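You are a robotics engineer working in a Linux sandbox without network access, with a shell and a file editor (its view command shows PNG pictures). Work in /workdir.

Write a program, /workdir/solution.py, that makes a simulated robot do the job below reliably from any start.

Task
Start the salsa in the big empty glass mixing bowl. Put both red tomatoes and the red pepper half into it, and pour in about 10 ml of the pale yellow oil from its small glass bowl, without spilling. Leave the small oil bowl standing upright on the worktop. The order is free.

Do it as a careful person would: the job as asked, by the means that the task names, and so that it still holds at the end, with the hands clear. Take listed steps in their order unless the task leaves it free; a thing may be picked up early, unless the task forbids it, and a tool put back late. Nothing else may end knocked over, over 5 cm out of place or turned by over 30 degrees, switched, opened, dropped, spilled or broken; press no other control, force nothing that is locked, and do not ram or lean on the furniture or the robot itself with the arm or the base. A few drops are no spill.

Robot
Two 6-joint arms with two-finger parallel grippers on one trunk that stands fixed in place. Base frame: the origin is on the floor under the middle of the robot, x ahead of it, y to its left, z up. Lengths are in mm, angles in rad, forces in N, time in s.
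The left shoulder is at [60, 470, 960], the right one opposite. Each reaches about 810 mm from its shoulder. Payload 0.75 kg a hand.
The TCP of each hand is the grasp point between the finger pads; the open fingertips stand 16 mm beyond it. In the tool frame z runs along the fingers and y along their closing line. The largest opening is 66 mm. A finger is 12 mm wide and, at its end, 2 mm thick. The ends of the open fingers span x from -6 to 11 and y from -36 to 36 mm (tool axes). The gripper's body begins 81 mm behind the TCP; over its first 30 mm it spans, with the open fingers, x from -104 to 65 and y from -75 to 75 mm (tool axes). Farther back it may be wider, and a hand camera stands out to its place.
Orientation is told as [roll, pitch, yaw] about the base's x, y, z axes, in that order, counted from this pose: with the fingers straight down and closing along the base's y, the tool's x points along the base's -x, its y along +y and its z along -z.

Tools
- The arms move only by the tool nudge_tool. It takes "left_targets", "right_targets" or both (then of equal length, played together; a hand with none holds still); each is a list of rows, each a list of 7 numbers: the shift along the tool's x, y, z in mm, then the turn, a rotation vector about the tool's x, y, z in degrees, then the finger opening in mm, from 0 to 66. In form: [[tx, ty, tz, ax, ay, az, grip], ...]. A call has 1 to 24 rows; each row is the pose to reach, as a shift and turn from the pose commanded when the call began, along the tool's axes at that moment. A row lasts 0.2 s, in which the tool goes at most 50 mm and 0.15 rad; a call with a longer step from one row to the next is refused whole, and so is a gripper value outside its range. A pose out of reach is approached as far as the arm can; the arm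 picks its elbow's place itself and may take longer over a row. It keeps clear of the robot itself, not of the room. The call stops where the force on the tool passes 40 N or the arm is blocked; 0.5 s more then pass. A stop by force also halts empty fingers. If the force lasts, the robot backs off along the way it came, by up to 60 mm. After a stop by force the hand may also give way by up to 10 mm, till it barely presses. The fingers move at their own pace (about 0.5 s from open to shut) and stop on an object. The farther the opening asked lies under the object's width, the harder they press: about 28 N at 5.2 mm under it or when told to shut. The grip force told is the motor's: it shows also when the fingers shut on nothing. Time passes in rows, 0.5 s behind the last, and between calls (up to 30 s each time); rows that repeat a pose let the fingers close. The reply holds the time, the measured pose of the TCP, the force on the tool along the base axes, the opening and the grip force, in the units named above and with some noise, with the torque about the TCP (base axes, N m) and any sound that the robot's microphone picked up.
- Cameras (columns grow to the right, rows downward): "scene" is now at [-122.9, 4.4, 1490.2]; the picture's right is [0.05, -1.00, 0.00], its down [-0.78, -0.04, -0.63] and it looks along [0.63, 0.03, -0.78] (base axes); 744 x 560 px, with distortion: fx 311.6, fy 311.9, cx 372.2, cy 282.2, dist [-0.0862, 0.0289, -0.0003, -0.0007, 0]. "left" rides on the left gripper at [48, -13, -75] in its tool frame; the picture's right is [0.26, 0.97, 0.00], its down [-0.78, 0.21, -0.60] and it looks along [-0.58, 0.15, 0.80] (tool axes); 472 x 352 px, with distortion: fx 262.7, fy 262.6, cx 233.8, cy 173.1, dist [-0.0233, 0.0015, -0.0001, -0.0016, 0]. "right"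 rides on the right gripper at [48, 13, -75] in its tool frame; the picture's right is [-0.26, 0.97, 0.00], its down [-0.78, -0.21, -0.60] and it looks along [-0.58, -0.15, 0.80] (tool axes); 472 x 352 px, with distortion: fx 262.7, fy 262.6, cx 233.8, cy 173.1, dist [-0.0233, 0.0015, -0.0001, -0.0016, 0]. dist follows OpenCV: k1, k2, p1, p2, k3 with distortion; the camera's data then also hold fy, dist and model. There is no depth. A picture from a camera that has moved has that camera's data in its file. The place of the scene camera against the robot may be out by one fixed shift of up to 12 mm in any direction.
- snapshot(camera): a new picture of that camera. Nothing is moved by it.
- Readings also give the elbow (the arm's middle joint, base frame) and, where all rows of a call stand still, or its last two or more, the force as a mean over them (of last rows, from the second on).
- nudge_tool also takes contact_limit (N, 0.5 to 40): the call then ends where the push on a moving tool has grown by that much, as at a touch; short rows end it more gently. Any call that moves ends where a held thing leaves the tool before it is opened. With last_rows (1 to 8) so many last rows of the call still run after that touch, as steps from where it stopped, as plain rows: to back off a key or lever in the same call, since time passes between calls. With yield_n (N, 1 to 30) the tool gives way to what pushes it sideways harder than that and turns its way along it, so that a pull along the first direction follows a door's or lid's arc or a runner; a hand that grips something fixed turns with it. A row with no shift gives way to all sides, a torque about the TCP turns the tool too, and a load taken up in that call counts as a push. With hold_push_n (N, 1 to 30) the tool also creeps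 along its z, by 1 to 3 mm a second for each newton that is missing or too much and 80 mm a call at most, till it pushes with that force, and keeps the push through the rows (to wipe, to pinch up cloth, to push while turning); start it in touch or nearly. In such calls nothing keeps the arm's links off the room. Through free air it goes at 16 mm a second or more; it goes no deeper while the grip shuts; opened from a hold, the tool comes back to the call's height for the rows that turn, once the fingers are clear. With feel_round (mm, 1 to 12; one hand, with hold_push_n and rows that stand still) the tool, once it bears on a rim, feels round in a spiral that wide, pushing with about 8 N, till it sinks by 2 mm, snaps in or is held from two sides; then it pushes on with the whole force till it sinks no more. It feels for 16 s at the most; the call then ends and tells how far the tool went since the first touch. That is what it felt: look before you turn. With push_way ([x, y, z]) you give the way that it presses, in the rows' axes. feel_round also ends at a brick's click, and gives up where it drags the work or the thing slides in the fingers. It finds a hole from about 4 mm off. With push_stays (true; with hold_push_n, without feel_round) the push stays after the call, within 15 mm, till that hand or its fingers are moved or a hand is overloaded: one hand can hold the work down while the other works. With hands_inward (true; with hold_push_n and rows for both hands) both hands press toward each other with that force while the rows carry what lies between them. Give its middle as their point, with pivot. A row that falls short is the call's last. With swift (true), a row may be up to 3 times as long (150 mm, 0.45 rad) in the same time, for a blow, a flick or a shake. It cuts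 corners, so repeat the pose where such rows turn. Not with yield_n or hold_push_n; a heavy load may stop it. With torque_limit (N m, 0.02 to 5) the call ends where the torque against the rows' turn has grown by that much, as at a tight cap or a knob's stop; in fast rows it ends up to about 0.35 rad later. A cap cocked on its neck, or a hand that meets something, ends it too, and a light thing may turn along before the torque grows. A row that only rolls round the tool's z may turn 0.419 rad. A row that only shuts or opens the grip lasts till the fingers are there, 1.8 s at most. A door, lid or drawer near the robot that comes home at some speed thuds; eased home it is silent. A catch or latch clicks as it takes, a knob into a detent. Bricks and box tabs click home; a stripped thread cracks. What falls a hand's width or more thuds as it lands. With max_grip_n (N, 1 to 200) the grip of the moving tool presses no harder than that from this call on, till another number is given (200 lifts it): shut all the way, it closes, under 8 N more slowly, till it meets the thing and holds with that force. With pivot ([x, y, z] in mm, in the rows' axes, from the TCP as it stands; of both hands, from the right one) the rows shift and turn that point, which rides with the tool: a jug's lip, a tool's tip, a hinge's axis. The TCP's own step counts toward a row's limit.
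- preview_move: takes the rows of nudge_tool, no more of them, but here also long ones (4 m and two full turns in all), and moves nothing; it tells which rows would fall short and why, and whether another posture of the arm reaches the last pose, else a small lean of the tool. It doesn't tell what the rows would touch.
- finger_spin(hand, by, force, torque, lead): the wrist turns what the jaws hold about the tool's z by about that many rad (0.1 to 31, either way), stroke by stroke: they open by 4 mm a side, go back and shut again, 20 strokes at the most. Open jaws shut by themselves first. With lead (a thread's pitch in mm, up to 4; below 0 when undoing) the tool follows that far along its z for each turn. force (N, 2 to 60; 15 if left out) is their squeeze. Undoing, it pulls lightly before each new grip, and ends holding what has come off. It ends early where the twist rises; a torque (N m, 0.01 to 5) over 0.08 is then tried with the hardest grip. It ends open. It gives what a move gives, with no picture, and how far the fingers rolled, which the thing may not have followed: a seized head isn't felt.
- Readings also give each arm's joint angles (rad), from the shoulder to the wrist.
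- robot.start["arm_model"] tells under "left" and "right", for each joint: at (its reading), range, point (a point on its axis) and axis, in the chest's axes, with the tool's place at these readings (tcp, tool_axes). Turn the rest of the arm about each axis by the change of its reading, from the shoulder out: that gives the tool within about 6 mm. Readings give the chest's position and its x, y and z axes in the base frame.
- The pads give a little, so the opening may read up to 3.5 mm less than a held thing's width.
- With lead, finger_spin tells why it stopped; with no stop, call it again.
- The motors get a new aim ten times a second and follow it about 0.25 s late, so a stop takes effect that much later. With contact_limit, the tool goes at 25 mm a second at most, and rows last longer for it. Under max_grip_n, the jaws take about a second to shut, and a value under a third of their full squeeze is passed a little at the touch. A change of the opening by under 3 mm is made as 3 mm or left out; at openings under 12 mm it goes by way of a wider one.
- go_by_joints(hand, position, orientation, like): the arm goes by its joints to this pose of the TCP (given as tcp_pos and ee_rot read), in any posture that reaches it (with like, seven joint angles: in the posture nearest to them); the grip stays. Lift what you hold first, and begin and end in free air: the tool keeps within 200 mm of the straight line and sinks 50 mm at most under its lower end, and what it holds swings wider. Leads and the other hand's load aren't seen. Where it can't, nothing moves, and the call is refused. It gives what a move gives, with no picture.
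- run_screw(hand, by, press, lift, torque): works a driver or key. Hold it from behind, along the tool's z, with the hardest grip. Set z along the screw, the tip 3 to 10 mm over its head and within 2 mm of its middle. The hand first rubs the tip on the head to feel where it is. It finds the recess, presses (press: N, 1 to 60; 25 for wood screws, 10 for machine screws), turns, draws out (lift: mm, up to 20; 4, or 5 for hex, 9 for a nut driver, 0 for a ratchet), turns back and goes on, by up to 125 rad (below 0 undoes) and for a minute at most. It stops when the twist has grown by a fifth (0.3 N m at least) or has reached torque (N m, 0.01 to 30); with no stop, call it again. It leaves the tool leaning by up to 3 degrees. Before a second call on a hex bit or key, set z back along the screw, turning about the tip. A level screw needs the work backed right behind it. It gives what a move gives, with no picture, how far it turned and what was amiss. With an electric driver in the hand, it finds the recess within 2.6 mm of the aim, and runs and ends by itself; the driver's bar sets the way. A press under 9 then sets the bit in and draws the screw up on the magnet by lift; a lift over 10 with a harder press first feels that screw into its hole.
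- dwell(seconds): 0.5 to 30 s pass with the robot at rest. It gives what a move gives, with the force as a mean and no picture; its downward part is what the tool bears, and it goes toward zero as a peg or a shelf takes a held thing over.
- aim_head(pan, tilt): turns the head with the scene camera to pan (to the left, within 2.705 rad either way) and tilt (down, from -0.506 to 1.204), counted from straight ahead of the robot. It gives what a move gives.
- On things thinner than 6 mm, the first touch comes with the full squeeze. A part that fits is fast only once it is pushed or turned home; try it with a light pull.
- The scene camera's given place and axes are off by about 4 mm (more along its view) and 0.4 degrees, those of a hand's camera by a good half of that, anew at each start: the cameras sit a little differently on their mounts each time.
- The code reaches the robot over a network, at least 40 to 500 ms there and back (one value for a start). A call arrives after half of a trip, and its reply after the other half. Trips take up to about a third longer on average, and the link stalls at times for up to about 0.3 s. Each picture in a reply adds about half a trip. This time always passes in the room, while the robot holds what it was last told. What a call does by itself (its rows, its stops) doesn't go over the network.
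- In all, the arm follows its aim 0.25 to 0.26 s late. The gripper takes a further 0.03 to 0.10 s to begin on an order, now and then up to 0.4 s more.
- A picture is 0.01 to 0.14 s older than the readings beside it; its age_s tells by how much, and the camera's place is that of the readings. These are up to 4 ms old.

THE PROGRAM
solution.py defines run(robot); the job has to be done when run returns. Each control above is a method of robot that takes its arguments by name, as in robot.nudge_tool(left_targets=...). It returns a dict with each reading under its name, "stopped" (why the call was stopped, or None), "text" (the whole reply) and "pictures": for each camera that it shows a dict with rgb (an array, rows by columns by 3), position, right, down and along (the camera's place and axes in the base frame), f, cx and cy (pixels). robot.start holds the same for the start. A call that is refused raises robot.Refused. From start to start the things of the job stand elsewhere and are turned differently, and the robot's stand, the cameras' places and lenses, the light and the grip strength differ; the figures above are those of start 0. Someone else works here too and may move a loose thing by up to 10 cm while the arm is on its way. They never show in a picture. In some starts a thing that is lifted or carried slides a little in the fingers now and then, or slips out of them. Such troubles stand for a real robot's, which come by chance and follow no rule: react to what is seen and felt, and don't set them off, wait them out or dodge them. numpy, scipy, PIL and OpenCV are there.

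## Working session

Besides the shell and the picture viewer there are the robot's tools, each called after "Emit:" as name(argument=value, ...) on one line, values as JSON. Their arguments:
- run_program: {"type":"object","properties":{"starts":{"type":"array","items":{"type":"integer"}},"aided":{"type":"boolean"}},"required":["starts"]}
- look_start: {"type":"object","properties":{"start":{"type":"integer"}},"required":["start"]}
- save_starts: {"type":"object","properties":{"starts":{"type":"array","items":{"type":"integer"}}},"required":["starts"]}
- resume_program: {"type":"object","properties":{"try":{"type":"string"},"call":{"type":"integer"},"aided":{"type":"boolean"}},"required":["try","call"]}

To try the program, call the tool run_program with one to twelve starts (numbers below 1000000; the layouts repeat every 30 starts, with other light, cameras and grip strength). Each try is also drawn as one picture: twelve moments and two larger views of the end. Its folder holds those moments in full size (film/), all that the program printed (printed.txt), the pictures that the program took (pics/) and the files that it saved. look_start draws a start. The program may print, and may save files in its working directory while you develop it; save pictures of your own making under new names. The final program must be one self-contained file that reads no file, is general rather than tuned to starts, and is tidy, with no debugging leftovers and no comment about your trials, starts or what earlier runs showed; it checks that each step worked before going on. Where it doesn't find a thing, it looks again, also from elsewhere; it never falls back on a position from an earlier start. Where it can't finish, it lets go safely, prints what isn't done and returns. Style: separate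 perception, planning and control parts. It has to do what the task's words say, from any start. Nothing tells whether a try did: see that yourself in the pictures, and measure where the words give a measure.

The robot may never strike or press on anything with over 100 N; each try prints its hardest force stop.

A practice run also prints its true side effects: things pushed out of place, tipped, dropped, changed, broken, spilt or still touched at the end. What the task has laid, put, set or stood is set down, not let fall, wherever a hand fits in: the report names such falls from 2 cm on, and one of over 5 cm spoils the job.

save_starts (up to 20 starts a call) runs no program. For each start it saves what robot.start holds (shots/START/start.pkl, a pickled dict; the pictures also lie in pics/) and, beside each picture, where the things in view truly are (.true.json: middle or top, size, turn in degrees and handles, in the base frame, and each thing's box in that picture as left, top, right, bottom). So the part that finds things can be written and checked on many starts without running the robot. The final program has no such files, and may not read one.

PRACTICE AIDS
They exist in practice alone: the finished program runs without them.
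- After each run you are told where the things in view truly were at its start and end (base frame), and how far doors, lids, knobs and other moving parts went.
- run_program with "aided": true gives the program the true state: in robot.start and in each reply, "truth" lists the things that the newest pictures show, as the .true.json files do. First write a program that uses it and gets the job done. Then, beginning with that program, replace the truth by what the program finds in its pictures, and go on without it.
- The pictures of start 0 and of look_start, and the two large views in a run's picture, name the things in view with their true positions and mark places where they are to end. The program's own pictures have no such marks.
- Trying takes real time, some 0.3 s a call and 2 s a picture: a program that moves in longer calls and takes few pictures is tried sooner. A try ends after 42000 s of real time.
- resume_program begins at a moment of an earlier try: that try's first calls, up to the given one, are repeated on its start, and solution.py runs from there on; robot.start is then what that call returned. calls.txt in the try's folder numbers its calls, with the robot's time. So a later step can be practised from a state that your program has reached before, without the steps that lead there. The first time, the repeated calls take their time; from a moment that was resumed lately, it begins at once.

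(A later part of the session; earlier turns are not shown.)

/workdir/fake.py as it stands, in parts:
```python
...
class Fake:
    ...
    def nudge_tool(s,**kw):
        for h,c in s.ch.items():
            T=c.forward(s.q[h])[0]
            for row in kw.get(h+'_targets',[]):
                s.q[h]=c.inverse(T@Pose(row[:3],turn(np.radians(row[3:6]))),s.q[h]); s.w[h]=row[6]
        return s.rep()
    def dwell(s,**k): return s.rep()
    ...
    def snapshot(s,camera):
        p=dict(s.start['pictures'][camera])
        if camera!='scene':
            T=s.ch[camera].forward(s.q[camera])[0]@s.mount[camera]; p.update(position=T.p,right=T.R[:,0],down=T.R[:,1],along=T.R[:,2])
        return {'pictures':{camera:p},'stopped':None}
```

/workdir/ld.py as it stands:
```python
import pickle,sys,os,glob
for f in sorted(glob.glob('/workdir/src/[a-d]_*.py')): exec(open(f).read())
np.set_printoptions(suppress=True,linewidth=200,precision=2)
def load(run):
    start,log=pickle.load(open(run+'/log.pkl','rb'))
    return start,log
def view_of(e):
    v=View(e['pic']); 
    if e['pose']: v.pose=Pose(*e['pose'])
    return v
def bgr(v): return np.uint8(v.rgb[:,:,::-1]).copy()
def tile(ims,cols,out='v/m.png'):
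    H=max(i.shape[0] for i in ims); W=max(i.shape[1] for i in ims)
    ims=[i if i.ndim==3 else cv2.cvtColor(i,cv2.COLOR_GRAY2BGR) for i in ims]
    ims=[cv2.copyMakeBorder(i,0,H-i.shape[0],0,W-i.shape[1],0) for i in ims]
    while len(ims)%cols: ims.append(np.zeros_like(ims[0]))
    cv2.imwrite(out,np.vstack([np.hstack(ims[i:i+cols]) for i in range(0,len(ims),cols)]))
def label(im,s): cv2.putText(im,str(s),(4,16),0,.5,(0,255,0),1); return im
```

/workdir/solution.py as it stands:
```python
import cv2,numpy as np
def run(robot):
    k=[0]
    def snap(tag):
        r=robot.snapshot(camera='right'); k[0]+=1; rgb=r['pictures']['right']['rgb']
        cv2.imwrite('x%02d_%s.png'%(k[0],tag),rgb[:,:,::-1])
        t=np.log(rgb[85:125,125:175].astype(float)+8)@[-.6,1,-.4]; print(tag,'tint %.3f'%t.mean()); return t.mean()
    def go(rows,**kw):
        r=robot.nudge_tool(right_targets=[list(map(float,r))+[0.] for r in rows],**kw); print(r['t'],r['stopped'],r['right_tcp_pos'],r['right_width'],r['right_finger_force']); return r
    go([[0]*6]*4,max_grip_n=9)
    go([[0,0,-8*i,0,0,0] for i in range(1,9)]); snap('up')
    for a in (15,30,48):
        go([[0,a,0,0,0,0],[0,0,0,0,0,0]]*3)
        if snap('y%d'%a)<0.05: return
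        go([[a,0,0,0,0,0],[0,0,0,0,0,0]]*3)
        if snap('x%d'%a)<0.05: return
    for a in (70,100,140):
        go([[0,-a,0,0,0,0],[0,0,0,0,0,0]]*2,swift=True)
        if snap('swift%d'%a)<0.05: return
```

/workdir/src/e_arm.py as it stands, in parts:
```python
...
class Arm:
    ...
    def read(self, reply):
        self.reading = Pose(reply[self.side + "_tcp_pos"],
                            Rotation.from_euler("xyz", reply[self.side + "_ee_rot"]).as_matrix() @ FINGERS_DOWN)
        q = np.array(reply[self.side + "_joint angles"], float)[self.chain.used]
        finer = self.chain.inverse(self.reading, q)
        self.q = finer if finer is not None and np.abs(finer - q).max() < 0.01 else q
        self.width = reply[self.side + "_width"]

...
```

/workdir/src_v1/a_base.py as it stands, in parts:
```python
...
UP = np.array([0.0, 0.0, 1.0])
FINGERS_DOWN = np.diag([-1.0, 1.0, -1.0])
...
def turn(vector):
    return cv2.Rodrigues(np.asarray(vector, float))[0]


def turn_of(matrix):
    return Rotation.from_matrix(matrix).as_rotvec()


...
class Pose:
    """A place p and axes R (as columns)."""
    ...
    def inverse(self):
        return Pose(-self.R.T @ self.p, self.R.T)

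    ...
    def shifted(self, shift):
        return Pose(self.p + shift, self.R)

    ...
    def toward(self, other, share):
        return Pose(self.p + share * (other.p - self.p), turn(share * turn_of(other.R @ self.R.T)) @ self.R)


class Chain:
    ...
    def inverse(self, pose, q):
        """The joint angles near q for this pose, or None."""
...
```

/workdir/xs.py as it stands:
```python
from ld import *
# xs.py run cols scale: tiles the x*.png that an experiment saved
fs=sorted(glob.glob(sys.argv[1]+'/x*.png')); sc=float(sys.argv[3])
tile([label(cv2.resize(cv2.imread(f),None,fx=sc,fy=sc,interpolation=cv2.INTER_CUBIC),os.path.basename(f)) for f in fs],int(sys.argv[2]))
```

Emit:
resume_program(try="026_start22", call=35)

```text
start 22: the program ran to its end; ended at 92 s after 21 calls; force stops 0; side effects: oil bowl is still touched; picture: runs/038_start22/film.png
truly, at the start (base frame, mm): tomato middle [407.0, 131.0, 923.0]; glass mixing bowl middle [470.0, -126.0, 949.0], turned 168.0 degrees; tomato middle [527.0, 128.0, 921.0]; red pepper half middle [382.0, -322.0, 916.0], turned -29.0 degrees; oil bowl middle [559.0, -322.0, 919.0], turned 122.0 degrees; speckled worktop top [790.0, -150.0, 900.0], turned -90.0 degrees; teaspoon middle [510.0, 550.0, 907.0], turned -82.0 degrees; pastry brush middle [590.0, 570.0, 906.0], turned -75.0 degrees
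truly, at the end (base frame, mm): tomato middle [407.0, 131.0, 923.0]; glass mixing bowl middle [470.0, -126.0, 949.0], turned 168.0 degrees; tomato middle [527.0, 128.0, 921.0]; red pepper half middle [382.0, -322.0, 916.0], turned -29.0 degrees; oil bowl middle [462.0, -94.0, 1040.0], turned 99.0 degrees; teaspoon middle [510.0, 550.0, 907.0], turned -82.0 degrees; spring onion middle [781.0, -83.0, 923.0], turned -162.0 degrees; stock cube middle [729.0, -245.0, 923.0], turned -90.0 degrees; spring onion middle [785.0, -106.0, 922.0], turned -159.0 degrees; spring onion middle [797.0, -120.0, 922.0], turned -152.0 degrees; pastry brush middle [590.0, 570.0, 906.0], turned -75.0 degrees; yellow pepper half middle [807.0, -151.0, 933.0], turned -162.0 degrees; chopping board middle [798.0, -200.0, 909.0], turned -78.0 degrees; sea bream middle [812.0, 48.0, 920.0]; paprika bowl middle [796.0, -243.0, 937.0], turned -90.0 degrees
70.5 None [441.2, -55.8, 1028.7] 3.8 10.6
72.7 None [424.3, -62.1, 1064.0] 3.8 10.9
up tint 0.156
74.9 None [421.3, -62.4, 1068.0] 3.8 10.8
y15 tint 0.169
77.0 None [418.3, -67.6, 1087.2] 3.8 11.1
x15 tint 0.159
79.0 None [418.9, -66.7, 1089.3] 3.8 11.2
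y30 tint 0.161
81.1 None [419.6, -68.6, 1087.6] 3.8 10.7
x30 tint 0.159
83.1 None [418.5, -66.3, 1085.5] 3.8 11.1
y48 tint 0.155
85.2 None [416.2, -69.9, 1088.4] 3.8 10.9
x48 tint 0.162
86.8 None [422.3, -63.3, 1078.3] 3.8 10.6
swift70 tint 0.139
88.5 None [428.2, -62.4, 1068.4] 3.8 10.9
swift100 tint 0.119
91.4 None [424.7, -65.5, 1068.4] 3.8 10.5
swift140 tint 0.146
```

```bash
cd /workdir; python3 xs.py runs/038_start22 4 0.9
```

```text
(no output)
```

View /workdir/v/m.png

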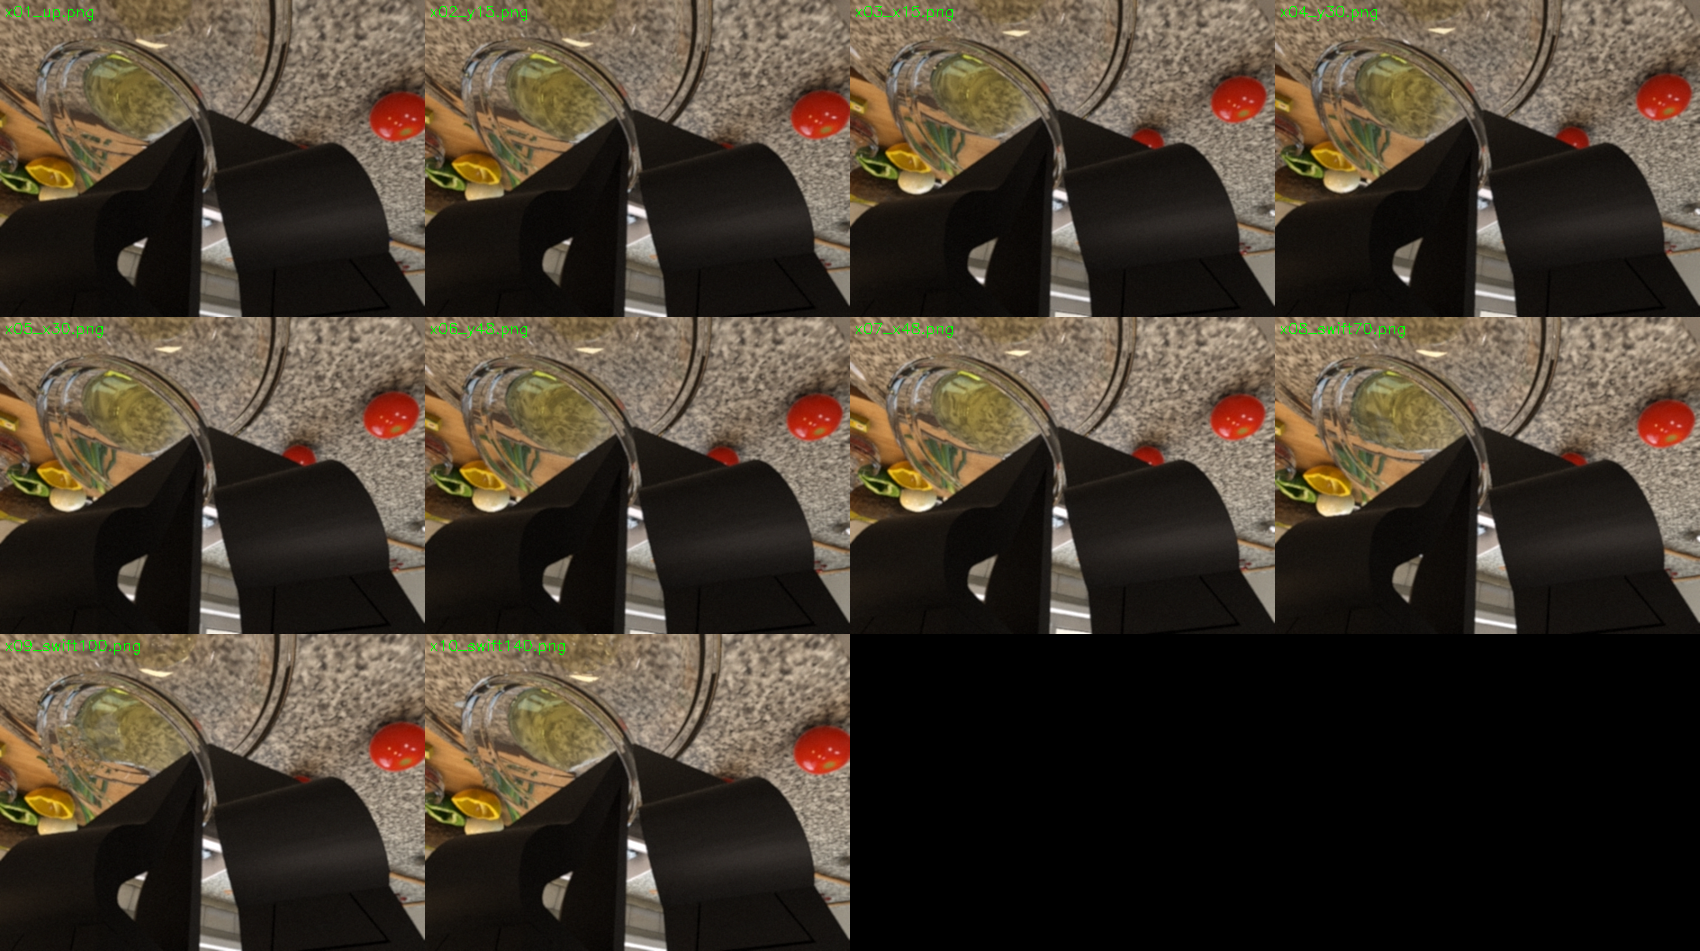

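```bash
cd /workdir; sed -n 24,42p runs/037_start0/calls.txt; cat > mkchunk.py <<'E'
# mkchunk.py run first last chunk force
import pickle,sys
C=[(n,kw['right_targets']) for n,name,kw,rep in pickle.load(open(sys.argv[1]+'/calls.pkl','rb')) if name=='nudge_tool' and int(sys.argv[2])<=n<=int(sys.argv[3])]
open('solution.py','w').write(open('src/a_base.py').read()+'''
C=%r
CHUNK=%s; FORCE=%s
def run(robot):
    k=[0]
    def snap(tag):
        r=robot.snapshot(camera='right'); k[0]+=1; rgb=r['pictures']['right']['rgb']
        cv2.imwrite('x%%02d_%%s.png'%%(k[0],tag),rgb[:,:,::-1])
        t=np.log(rgb[65:105,125:175].astype(float)+8)@[-.6,1,-.4]; print(tag,'tint %%.3f'%%t.mean(),[(t['centre'],t['yaw'],t['tilt']) for t in r.get('truth',[]) if t['name']=='oil bowl'])
    def rows(P): return [[*map(float,d.p),*map(float,np.degrees(turn_of(d.R))),0.] for d in (P[0].inverse()@p for p in P[1:])]
    if FORCE: robot.nudge_tool(right_targets=[[0,0,0,0,0,0,0]]*4,max_grip_n=FORCE)
    snap('start')
    robot.dwell(seconds=15); snap('dwell')
    for n,R in C:
        P=[Pose(np.zeros(3),np.eye(3))]+[Pose(row[:3],turn(np.radians(row[3:6]))) for row in R]
        for i in range(0,len(R),CHUNK):
            r=robot.nudge_tool(right_targets=rows(P[i:i+CHUNK+1])); print(n,i,r['t'],r['stopped'],r['right_width'],r['right_finger_force'],end=' '); snap('%%d_%%d'%%(n,i))
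    robot.dwell(seconds=15); snap('dwell')
'''%(C,sys.argv[4],sys.argv[5]))
E
python3 mkchunk.py runs/037_start0 30 39 8 0
```

```text
24 28.6 s snapshot
25 31.1 s nudge_tool
26 31.1 s snapshot
27 32.8 s nudge_tool
28 35.6 s nudge_tool
29 35.7 s snapshot
30 41.5 s nudge_tool
31 43.1 s nudge_tool
32 43.1 s snapshot
33 43.8 s snapshot
34 47.6 s nudge_tool
35 49.0 s nudge_tool
36 49.1 s snapshot
37 49.6 s snapshot
38 55.1 s nudge_tool
39 56.5 s nudge_tool
40 56.6 s snapshot
41 59.5 s nudge_tool
42 68.1 s dwell
```

Emit:
resume_program(try="037_start0", call=29, aided=true)

```text
start 0: the program ran to its end; ended at 91 s after 27 calls; force stops 0; side effects: oil bowl tipped; oil bowl is still touched; picture: runs/039_start0/film.png
truly, at the start (base frame, mm): tomato middle [459.0, 216.0, 923.0]; glass mixing bowl middle [402.0, 9.0, 949.0], turned -164.0 degrees; tomato middle [545.0, 285.0, 921.0]; red pepper half middle [361.0, -213.0, 916.0], turned -127.0 degrees; oil bowl middle [492.0, -301.0, 919.0], turned -16.0 degrees; speckled worktop top [740.0, 0.0, 900.0], turned -90.0 degrees; teaspoon middle [460.0, 700.0, 907.0], turned -82.0 degrees; pastry brush middle [540.0, 720.0, 906.0], turned -75.0 degrees
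truly, at the end (base frame, mm): tomato middle [459.0, 216.0, 923.0]; glass mixing bowl middle [402.0, 9.0, 949.0], turned -164.0 degrees; tomato middle [545.0, 285.0, 921.0]; red pepper half middle [361.0, -213.0, 916.0], turned -127.0 degrees; oil bowl middle [388.0, 24.0, 1015.0], turned 35.0 degrees; teaspoon middle [460.0, 700.0, 907.0], turned -82.0 degrees; pepper bowl middle [687.0, -158.0, 937.0], turned -90.0 degrees; spring onion middle [731.0, 67.0, 923.0], turned -162.0 degrees; spring onion middle [735.0, 44.0, 922.0], turned -159.0 degrees; spring onion middle [747.0, 30.0, 922.0], turned -152.0 degrees; yellow pepper half middle [757.0, -1.0, 933.0], turned -162.0 degrees; paprika bowl middle [746.0, -93.0, 937.0], turned -90.0 degrees; chopping board middle [748.0, -50.0, 909.0], turned -78.0 degrees; pastry brush middle [540.0, 720.0, 906.0], turned -75.0 degrees
start tint 0.130 [([492.0, -302.0, 1035.0], -19.0, 2)]
dwell tint 0.131 [([494.0, -302.0, 1035.0], -19.0, 2)]
30 0 53.8 None 2.8 9.2 30_0 tint 0.114 [([465.0, -228.0, 1034.0], -4.0, 2)]
30 8 56.2 None 2.5 8.8 30_8 tint 0.108 [([428.0, -139.0, 1031.0], 13.0, 1)]
30 16 58.5 None 2.5 8.6 30_16 tint 0.103 [([392.0, -50.0, 1032.0], 31.0, 1)]
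31 0 60.2 None 2.5 9.1 31_0 tint 0.089 [([376.0, -14.0, 1033.0], 38.0, 1)]
34 0 62.6 None 2.5 8.6 34_0 tint 0.147 [([384.0, 18.0, 999.0], 38.0, 11)]
34 8 64.5 None 2.5 9.1 34_8 tint 0.160 [([388.0, 26.0, 988.0], 38.0, 17)]
35 0 66.0 None 2.5 9.1 35_0 tint 0.163 [([387.0, 27.0, 993.0], 37.0, 18)]
38 0 68.4 None 2.5 8.8 38_0 tint 0.169 [([386.0, 27.0, 999.0], 37.0, 24)]
38 8 70.8 None 2.5 8.8 38_8 tint 0.003 [([386.0, 26.0, 1004.0], 36.0, 31)]
38 16 73.2 None 2.5 9.0 38_16 tint 0.002 [([388.0, 25.0, 1011.0], 35.0, 37)]
39 0 74.7 None 2.5 8.9 39_0 tint 0.002 [([388.0, 25.0, 1012.0], 35.0, 39)]
dwell tint 0.002 [([388.0, 24.0, 1015.0], 35.0, 39)]
```

```bash
cd /workdir; cat runs/039_start0/printed.txt;  python3 xs.py runs/039_start0 4 0.9
```

```text
start tint 0.130 [([492.0, -302.0, 1035.0], -19.0, 2)]
dwell tint 0.131 [([494.0, -302.0, 1035.0], -19.0, 2)]
30 0 53.8 None 2.8 9.2 30_0 tint 0.114 [([465.0, -228.0, 1034.0], -4.0, 2)]
30 8 56.2 None 2.5 8.8 30_8 tint 0.108 [([428.0, -139.0, 1031.0], 13.0, 1)]
30 16 58.5 None 2.5 8.6 30_16 tint 0.103 [([392.0, -50.0, 1032.0], 31.0, 1)]
31 0 60.2 None 2.5 9.1 31_0 tint 0.089 [([376.0, -14.0, 1033.0], 38.0, 1)]
34 0 62.6 None 2.5 8.6 34_0 tint 0.147 [([384.0, 18.0, 999.0], 38.0, 11)]
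34 8 64.5 None 2.5 9.1 34_8 tint 0.160 [([388.0, 26.0, 988.0], 38.0, 17)]
35 0 66.0 None 2.5 9.1 35_0 tint 0.163 [([387.0, 27.0, 993.0], 37.0, 18)]
38 0 68.4 None 2.5 8.8 38_0 tint 0.169 [([386.0, 27.0, 999.0], 37.0, 24)]
38 8 70.8 None 2.5 8.8 38_8 tint 0.003 [([386.0, 26.0, 1004.0], 36.0, 31)]
38 16 73.2 None 2.5 9.0 38_16 tint 0.002 [([388.0, 25.0, 1011.0], 35.0, 37)]
39 0 74.7 None 2.5 8.9 39_0 tint 0.002 [([388.0, 25.0, 1012.0], 35.0, 39)]
dwell tint 0.002 [([388.0, 24.0, 1015.0], 35.0, 39)]
```

View /workdir/v/m.png

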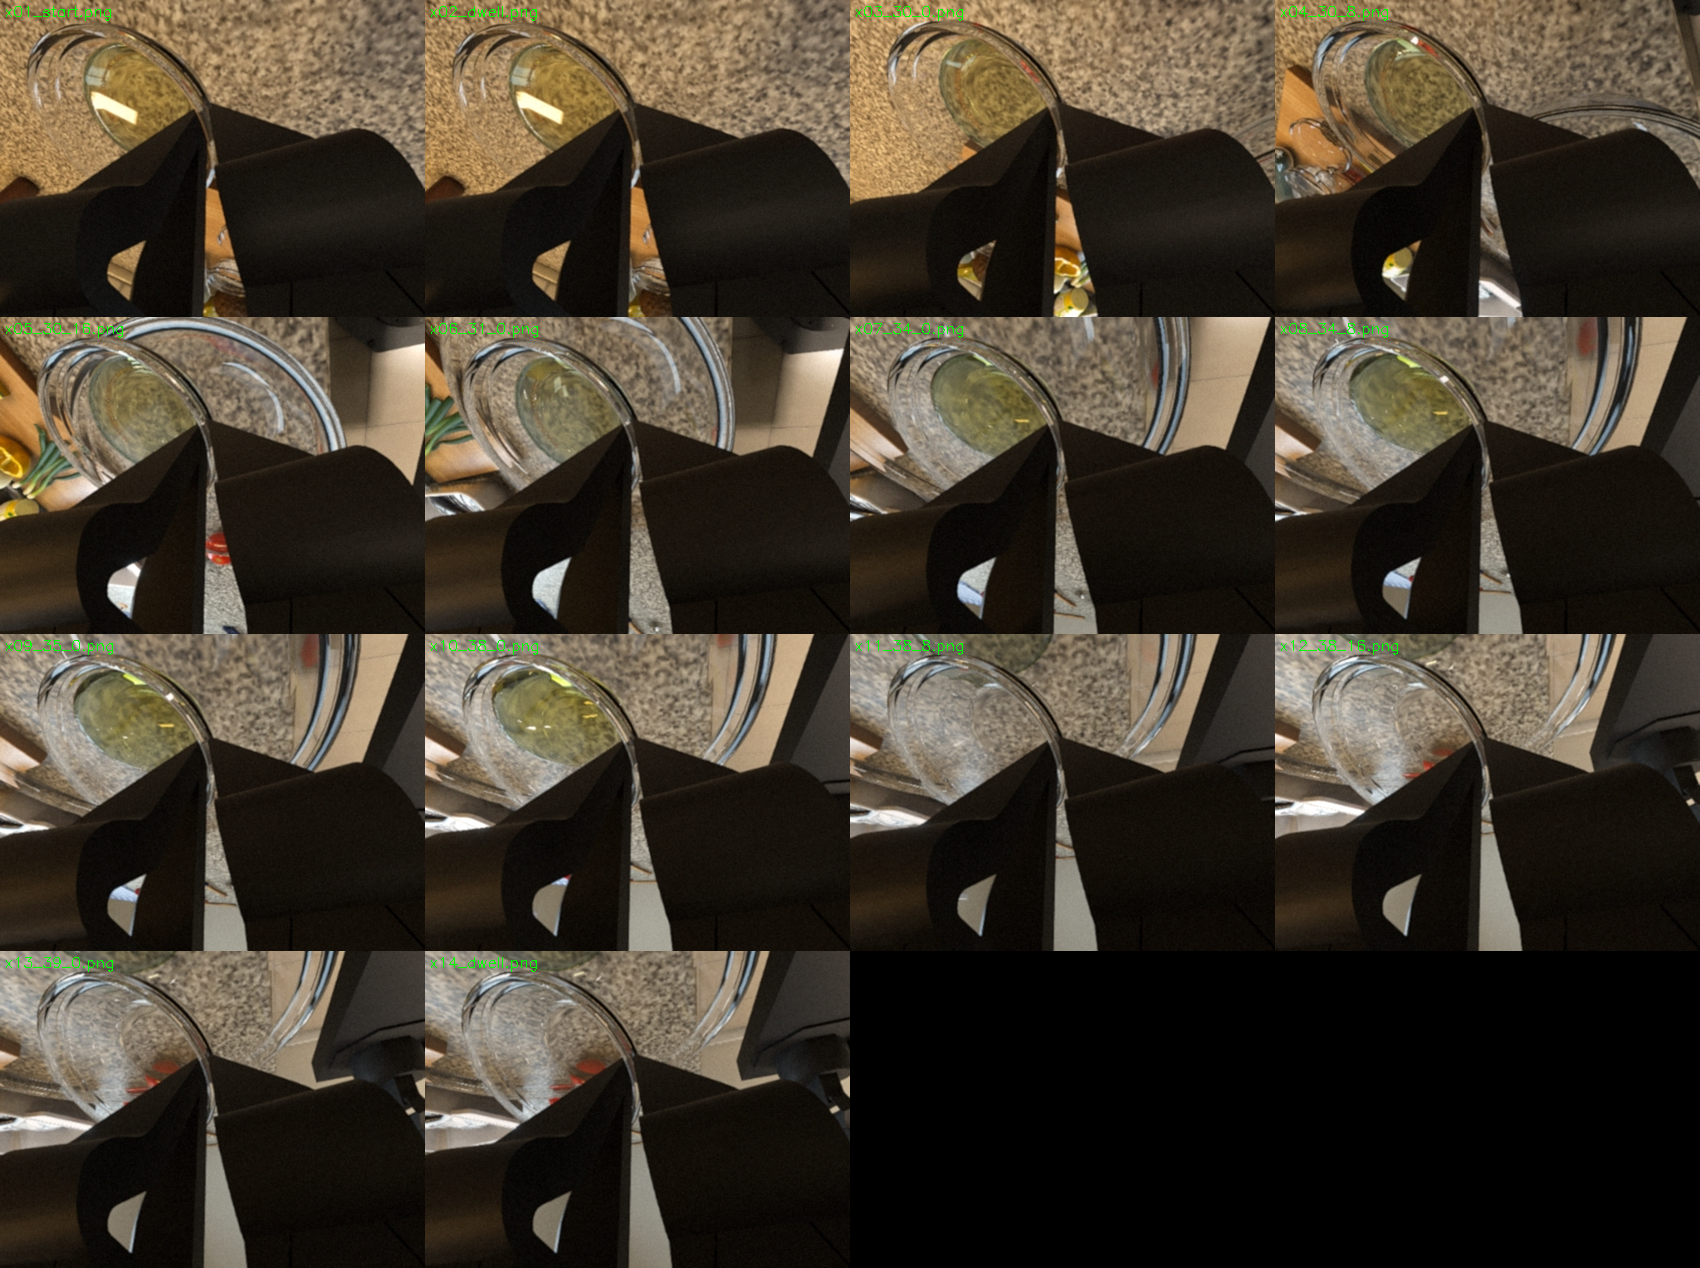

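```bash
cd /workdir; cat > mktilt.py <<'E'
# mktilt.py "plan": a list of (raise_mm, force); each does the tilt of call 38 in chunks and goes back
import pickle,sys
C={n:(kw,rep) for n,name,kw,rep in pickle.load(open('runs/037_start0/calls.pkl','rb'))}
open('solution.py','w').write(open('src/a_base.py').read()+'''
R=%r
ROT=%r
PLAN=%s
def run(robot):
    k=[0]
    def snap(tag):
        r=robot.snapshot(camera='right'); k[0]+=1; rgb=r['pictures']['right']['rgb']
        cv2.imwrite('x%%02d_%%s.png'%%(k[0],tag),rgb[:,:,::-1])
        t=np.log(rgb[65:105,125:175].astype(float)+8)@[-.6,1,-.4]; print(tag,'tint %%.3f'%%t.mean(),[(t['centre'],t['yaw'],t['tilt']) for t in r.get('truth',[]) if t['name']=='oil bowl'])
        return t.mean()
    def go(P,**kw):
        r=robot.nudge_tool(right_targets=[[*map(float,d.p),*map(float,np.degrees(turn_of(d.R))),0.] for d in (P[0].inverse()@p for p in P[1:])],**kw)
        print(r['t'],r['stopped'],r['right_width'],r['right_finger_force'],end=' ')
    up=(Rotation.from_euler('xyz',ROT).as_matrix()@FINGERS_DOWN).T@UP
    P0=[Pose(np.zeros(3),np.eye(3))]+[Pose(row[:3],turn(np.radians(row[3:6]))) for row in R]
    here=P0[0]
    for h,force in PLAN:
        P=[p.shifted(h*up) for p in P0]
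        go([here.toward(P[0],t) for t in np.linspace(0,1,13)],**({'max_grip_n':force} if force else {}))
        if snap('%%d_%%d_start'%%(h,force))<0.05: return
        for a,b in ((0,8),(8,11),(11,14),(14,18)):
            go(P[a:b+1])
            if snap('%%d_%%d_row%%d'%%(h,force,b))<0.05: return
        here=P[18]
'''%(C[38][0]['right_targets'],C[35][1]['right_ee_rot'],sys.argv[1]))
E
python3 mktilt.py "[(60,0),(30,0),(0,0)]"
```

```text
(no output)
```

Emit:
resume_program(try="037_start0", call=37, aided=true)

```text
start 0: the program ran to its end; ended at 76 s after 26 calls; force stops 0; side effects: oil bowl is still touched; picture: runs/040_start0/film.png
truly, at the start (base frame, mm): tomato middle [459.0, 216.0, 923.0]; glass mixing bowl middle [402.0, 9.0, 949.0], turned -164.0 degrees; tomato middle [545.0, 285.0, 921.0]; red pepper half middle [361.0, -213.0, 916.0], turned -127.0 degrees; oil bowl middle [492.0, -301.0, 919.0], turned -16.0 degrees; speckled worktop top [740.0, 0.0, 900.0], turned -90.0 degrees; teaspoon middle [460.0, 700.0, 907.0], turned -82.0 degrees; pastry brush middle [540.0, 720.0, 906.0], turned -75.0 degrees
truly, at the end (base frame, mm): tomato middle [459.0, 216.0, 923.0]; glass mixing bowl middle [402.0, 9.0, 949.0], turned -164.0 degrees; tomato middle [545.0, 285.0, 921.0]; red pepper half middle [361.0, -213.0, 916.0], turned -127.0 degrees; oil bowl middle [386.0, 25.0, 1003.0], turned 36.0 degrees; speckled worktop top [740.0, 0.0, 900.0], turned -90.0 degrees; teaspoon middle [460.0, 700.0, 907.0], turned -82.0 degrees; spring onion middle [731.0, 67.0, 923.0], turned -162.0 degrees; spring onion middle [735.0, 44.0, 922.0], turned -159.0 degrees; spring onion middle [747.0, 30.0, 922.0], turned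 -152.0 degrees; yellow pepper half middle [757.0, -1.0, 933.0], turned -162.0 degrees; pastry brush middle [540.0, 720.0, 906.0], turned -75.0 degrees; paprika bowl middle [746.0, -93.0, 937.0], turned -90.0 degrees; chopping board middle [748.0, -50.0, 909.0], turned -78.0 degrees
52.5 None 2.8 9.2 60_0_start tint 0.175 [([385.0, 22.0, 1075.0], 38.0, 19)]
54.8 None 2.8 9.2 60_0_row8 tint 0.189 [([386.0, 26.0, 1061.0], 37.0, 24)]
56.2 None 2.8 9.4 60_0_row11 tint 0.183 [([386.0, 25.0, 1063.0], 37.0, 26)]
57.5 None 2.8 8.5 60_0_row14 tint 0.180 [([386.0, 26.0, 1066.0], 37.0, 29)]
59.0 None 2.8 9.0 60_0_row18 tint 0.178 [([387.0, 25.0, 1069.0], 36.0, 32)]
62.2 None 2.8 9.5 30_0_start tint 0.177 [([386.0, 21.0, 1047.0], 38.0, 19)]
64.5 None 2.8 9.3 30_0_row8 tint 0.178 [([387.0, 25.0, 1030.0], 37.0, 24)]
65.8 None 2.8 9.3 30_0_row11 tint 0.181 [([386.0, 25.0, 1032.0], 37.0, 26)]
67.2 None 2.8 9.1 30_0_row14 tint 0.176 [([387.0, 26.0, 1036.0], 37.0, 29)]
68.7 None 2.8 9.1 30_0_row18 tint 0.176 [([386.0, 25.0, 1038.0], 36.0, 32)]
71.8 None 2.8 9.5 0_0_start tint 0.163 [([387.0, 22.0, 1016.0], 38.0, 19)]
74.2 None 2.8 9.4 0_0_row8 tint 0.172 [([387.0, 25.0, 1000.0], 37.0, 24)]
75.5 None 2.8 8.7 0_0_row11 tint 0.003 [([386.0, 25.0, 1003.0], 36.0, 26)]
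```

```bash
cd /workdir; python3 mktilt.py "[]"; cat >> solution.py <<'E'
    base=(Rotation.from_euler('xyz',ROT).as_matrix()@FINGERS_DOWN).T
    P=[p.shifted(base@[-20,20,0]) for p in P0]
    go([here.toward(P[0],t) for t in np.linspace(0,1,9)]); snap('aside')
    for a,b in ((0,8),(8,11),(11,14),(14,18)):
        go(P[a:b+1])
        if snap('aside_row%d'%b)<0.05: return
    high=P[0].shifted(base@[0,0,55])
    go([P[18].toward(high,t) for t in np.linspace(0,1,13)]); snap('high')
    here=P0[0].shifted(base@[14,-16,55])
    go([high.toward(here,t) for t in np.linspace(0,1,7)]); snap('over')
    for i in range(9):
        there=here.shifted(base@[0,0,-30 if i==0 else -6]); go([here.toward(there,t) for t in np.linspace(0,1,4)]); here=there
        if snap('down%d'%i)<0.05: return
E
```

```text
(no output)
```

Emit:
resume_program(try="037_start0", call=37, aided=true)

```text
start 0: the program ran to its end; ended at 76 s after 32 calls; force stops 0; side effects: oil bowl is still touched; picture: runs/041_start0/film.png
truly, at the start (base frame, mm): tomato middle [459.0, 216.0, 923.0]; glass mixing bowl middle [402.0, 9.0, 949.0], turned -164.0 degrees; tomato middle [545.0, 285.0, 921.0]; red pepper half middle [361.0, -213.0, 916.0], turned -127.0 degrees; oil bowl middle [492.0, -301.0, 919.0], turned -16.0 degrees; speckled worktop top [740.0, 0.0, 900.0], turned -90.0 degrees; teaspoon middle [460.0, 700.0, 907.0], turned -82.0 degrees; pastry brush middle [540.0, 720.0, 906.0], turned -75.0 degrees
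truly, at the end (base frame, mm): tomato middle [459.0, 216.0, 923.0]; glass mixing bowl middle [402.0, 9.0, 949.0], turned -164.0 degrees; tomato middle [545.0, 285.0, 921.0]; red pepper half middle [361.0, -213.0, 916.0], turned -127.0 degrees; oil bowl middle [403.0, 8.0, 972.0], turned 37.0 degrees; speckled worktop top [740.0, 0.0, 900.0], turned -90.0 degrees; teaspoon middle [460.0, 700.0, 907.0], turned -82.0 degrees; spring onion middle [731.0, 67.0, 923.0], turned -162.0 degrees; spring onion middle [735.0, 44.0, 922.0], turned -159.0 degrees; spring onion middle [747.0, 30.0, 922.0], turned -152.0 degrees; yellow pepper half middle [757.0, -1.0, 933.0], turned -162.0 degrees; chopping board middle [748.0, -50.0, 909.0], turned -78.0 degrees; paprika bowl middle [746.0, -93.0, 937.0], turned -90.0 degrees; pastry brush middle [540.0, 720.0, 906.0], turned -75.0 degrees; sea bream middle [762.0, 198.0, 920.0]
51.7 None 2.8 9.0 aside tint 0.173 [([368.0, 41.0, 1014.0], 37.0, 19)]
54.1 None 2.8 8.9 aside_row8 tint 0.175 [([366.0, 46.0, 1002.0], 37.0, 24)]
55.5 None 2.8 9.4 aside_row11 tint 0.171 [([366.0, 46.0, 1002.0], 37.0, 26)]
56.8 None 2.8 9.1 aside_row14 tint 0.178 [([366.0, 46.0, 1005.0], 36.0, 29)]
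58.5 None 2.5 8.8 aside_row18 tint 0.175 [([367.0, 45.0, 1006.0], 36.0, 30)]
61.7 None 2.5 9.3 high tint 0.177 [([366.0, 40.0, 1070.0], 37.0, 17)]
63.6 None 2.8 9.2 over tint 0.163 [([401.0, 9.0, 1045.0], 37.0, 15)]
65.0 None 2.5 9.1 down0 tint 0.161 [([401.0, 8.0, 1016.0], 37.0, 15)]
66.3 None 2.8 9.2 down1 tint 0.158 [([402.0, 8.0, 1010.0], 37.0, 15)]
67.6 None 2.8 9.1 down2 tint 0.160 [([402.0, 8.0, 1006.0], 37.0, 15)]
69.0 None 2.8 9.5 down3 tint 0.158 [([402.0, 8.0, 1000.0], 37.0, 15)]
70.3 None 2.8 8.9 down4 tint 0.155 [([402.0, 8.0, 993.0], 37.0, 15)]
71.7 None 2.8 9.0 down5 tint 0.155 [([402.0, 8.0, 988.0], 37.0, 15)]
73.0 None 2.8 9.0 down6 tint 0.153 [([403.0, 9.0, 985.0], 37.0, 15)]
74.3 None 2.8 9.1 down7 tint 0.148 [([403.0, 9.0, 978.0], 37.0, 15)]
75.7 None 2.5 9.0 down8 tint 0.152 [([403.0, 8.0, 972.0], 37.0, 15)]
```

```bash
cd /workdir && cat build.sh && wc -l src/*.py && cat src/a_base.py
```

```text
#!/bin/bash
cd /workdir; cat src/[a-f]_*.py > solution.py
if [ "$1" = dbg ]; then cat src/x_dbg.py >> solution.py; fi
if [ -n "$2" ]; then cat "$2" >> solution.py; fi
python3 -m py_compile solution.py && wc -l solution.py
  134 src/a_base.py
  232 src/b_view.py
  266 src/c_find.py
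  398 src/d_plan.py
  180 src/e_arm.py
  324 src/f_job.py
   59 src/x_dbg.py
 1593 total
from functools import lru_cache

import cv2
import numpy as np
from scipy.optimize import least_squares
from scipy.spatial.transform import Rotation

# All lengths are in mm, angles in rad, volumes in ml.
TOP = 900.0                      # height of the worktop
UP = np.array([0.0, 0.0, 1.0])
FINGERS_DOWN = np.diag([-1.0, 1.0, -1.0])
OPEN = 66.0


class Trouble(Exception):
    """A step that cannot be carried on."""


# ---------------------------------------------------------------- geometry

def turn(vector):
    return cv2.Rodrigues(np.asarray(vector, float))[0]


def turn_of(matrix):
    return Rotation.from_matrix(matrix).as_rotvec()


def norm(v):
    return np.linalg.norm(v, axis=-1)


def unit(v):
    return v / norm(v)[..., None]


def heading(angle):
    angle = np.asarray(angle, float)
    return np.stack([np.cos(angle), np.sin(angle), np.zeros_like(angle)], -1)


def bearing(v):
    return float(np.arctan2(v[1], v[0]))


def at_height(point, z):
    return np.array([point[0], point[1], z], float)


def tool_axes(azimuth, lean, spin=0.0):
    """Fingers leaning from straight down toward the azimuth, spun about themselves."""
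    return turn(UP * azimuth) @ turn([0, -lean, 0]) @ FINGERS_DOWN @ turn(UP * spin)


class Pose:
    """A place p and axes R (as columns)."""

    def __init__(self, p, R):
        self.p, self.R = np.array(p, float), np.array(R, float)

    def __matmul__(self, other):
        return Pose(self.outer(other.p), self.R @ other.R)

    def inverse(self):
        return Pose(-self.R.T @ self.p, self.R.T)

    def outer(self, points):
        return np.asarray(points, float) @ self.R.T + self.p

    def inner(self, points):
        return (np.asarray(points, float) - self.p) @ self.R

    def shifted(self, shift):
        return Pose(self.p + shift, self.R)

    def turned(self, vector, about):
        R = turn(vector)
        return Pose(about + R @ (self.p - about), R @ self.R)

    def gap(self, other):
        return norm(other.p - self.p), norm(turn_of(other.R @ self.R.T))

    def toward(self, other, share):
        return Pose(self.p + share * (other.p - self.p), turn(share * turn_of(other.R @ self.R.T)) @ self.R)


class Chain:
    """The kinematics of one arm, from the robot's own arm model."""

    def __init__(self, model, chest):
        self.used = [i for i, axis in enumerate(model["axis"]) if any(axis)]
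        self.axes = unit(np.array(model["axis"], float)[self.used]) @ chest.R.T
        self.points = chest.outer(np.array(model["point"], float)[self.used])
        self.zero = np.array(model["at"], float)[self.used]
        self.limits = np.array(model["range"], float)[self.used]
        tool_turn = Rotation.from_matrix(np.array(model["tool_axes"], float).T).as_matrix()
        self.tool = chest @ Pose(model["tcp"], tool_turn)
        self.shoulder = self.points[1]
        self.reach = norm(self.points[2] - self.points[1]) + norm(self.points[4] - self.points[2])
        self.wrist = self.tool.inner(self.points[4])

    def forward(self, q):
        """The tool's pose, and each joint's axis and point."""
        R, t, axes, points = np.eye(3), np.zeros(3), [], []
        for axis, point, angle in zip(self.axes, self.points, q - self.zero):
            axes.append(R @ axis)
            points.append(R @ point + t)
            step = turn(axis * angle)
            t, R = t + R @ (point - step @ point), R @ step
        return Pose(t, R) @ self.tool, np.array(axes), np.array(points)

    def allows(self, q, margin=0.03):
        return bool(np.all(q > self.limits[:, 0] + margin) and np.all(q < self.limits[:, 1] - margin))

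    def inverse(self, pose, q):
        """The joint angles near q for this pose, or None."""
        q = np.array(q, float)
        for _ in range(40):
            now, axes, points = self.forward(q)
            miss = np.r_[pose.p - now.p, 200 * turn_of(pose.R @ now.R.T)]
            if norm(miss) < 0.05:
                return q
            J = np.vstack([np.cross(axes, now.p - points).T, 200 * axes.T])
            step = np.linalg.solve(J.T @ J + 4 * np.eye(6), J.T @ miss)
            q = q + step * min(1.0, 0.4 / np.abs(step).max())
        return None

    def posture(self, pose):
        """The joint angles for this pose with the elbow up and the wrist bent down, or None."""
        q = np.array([bearing(pose.outer(self.wrist) - self.shoulder) * np.sign(self.axes[0, 2]), 0.3, 1.3, 0, 1.3, 0])
        now, axes, _ = self.forward(q)
        q[5] = np.arctan2(axes[5] @ np.cross(now.R[:, 0], pose.R[:, 0]), now.R[:, 0] @ pose.R[:, 0])
        q = self.inverse(pose, q)
        return None if q is None else (q + np.pi) % (2 * np.pi) - np.pi
```

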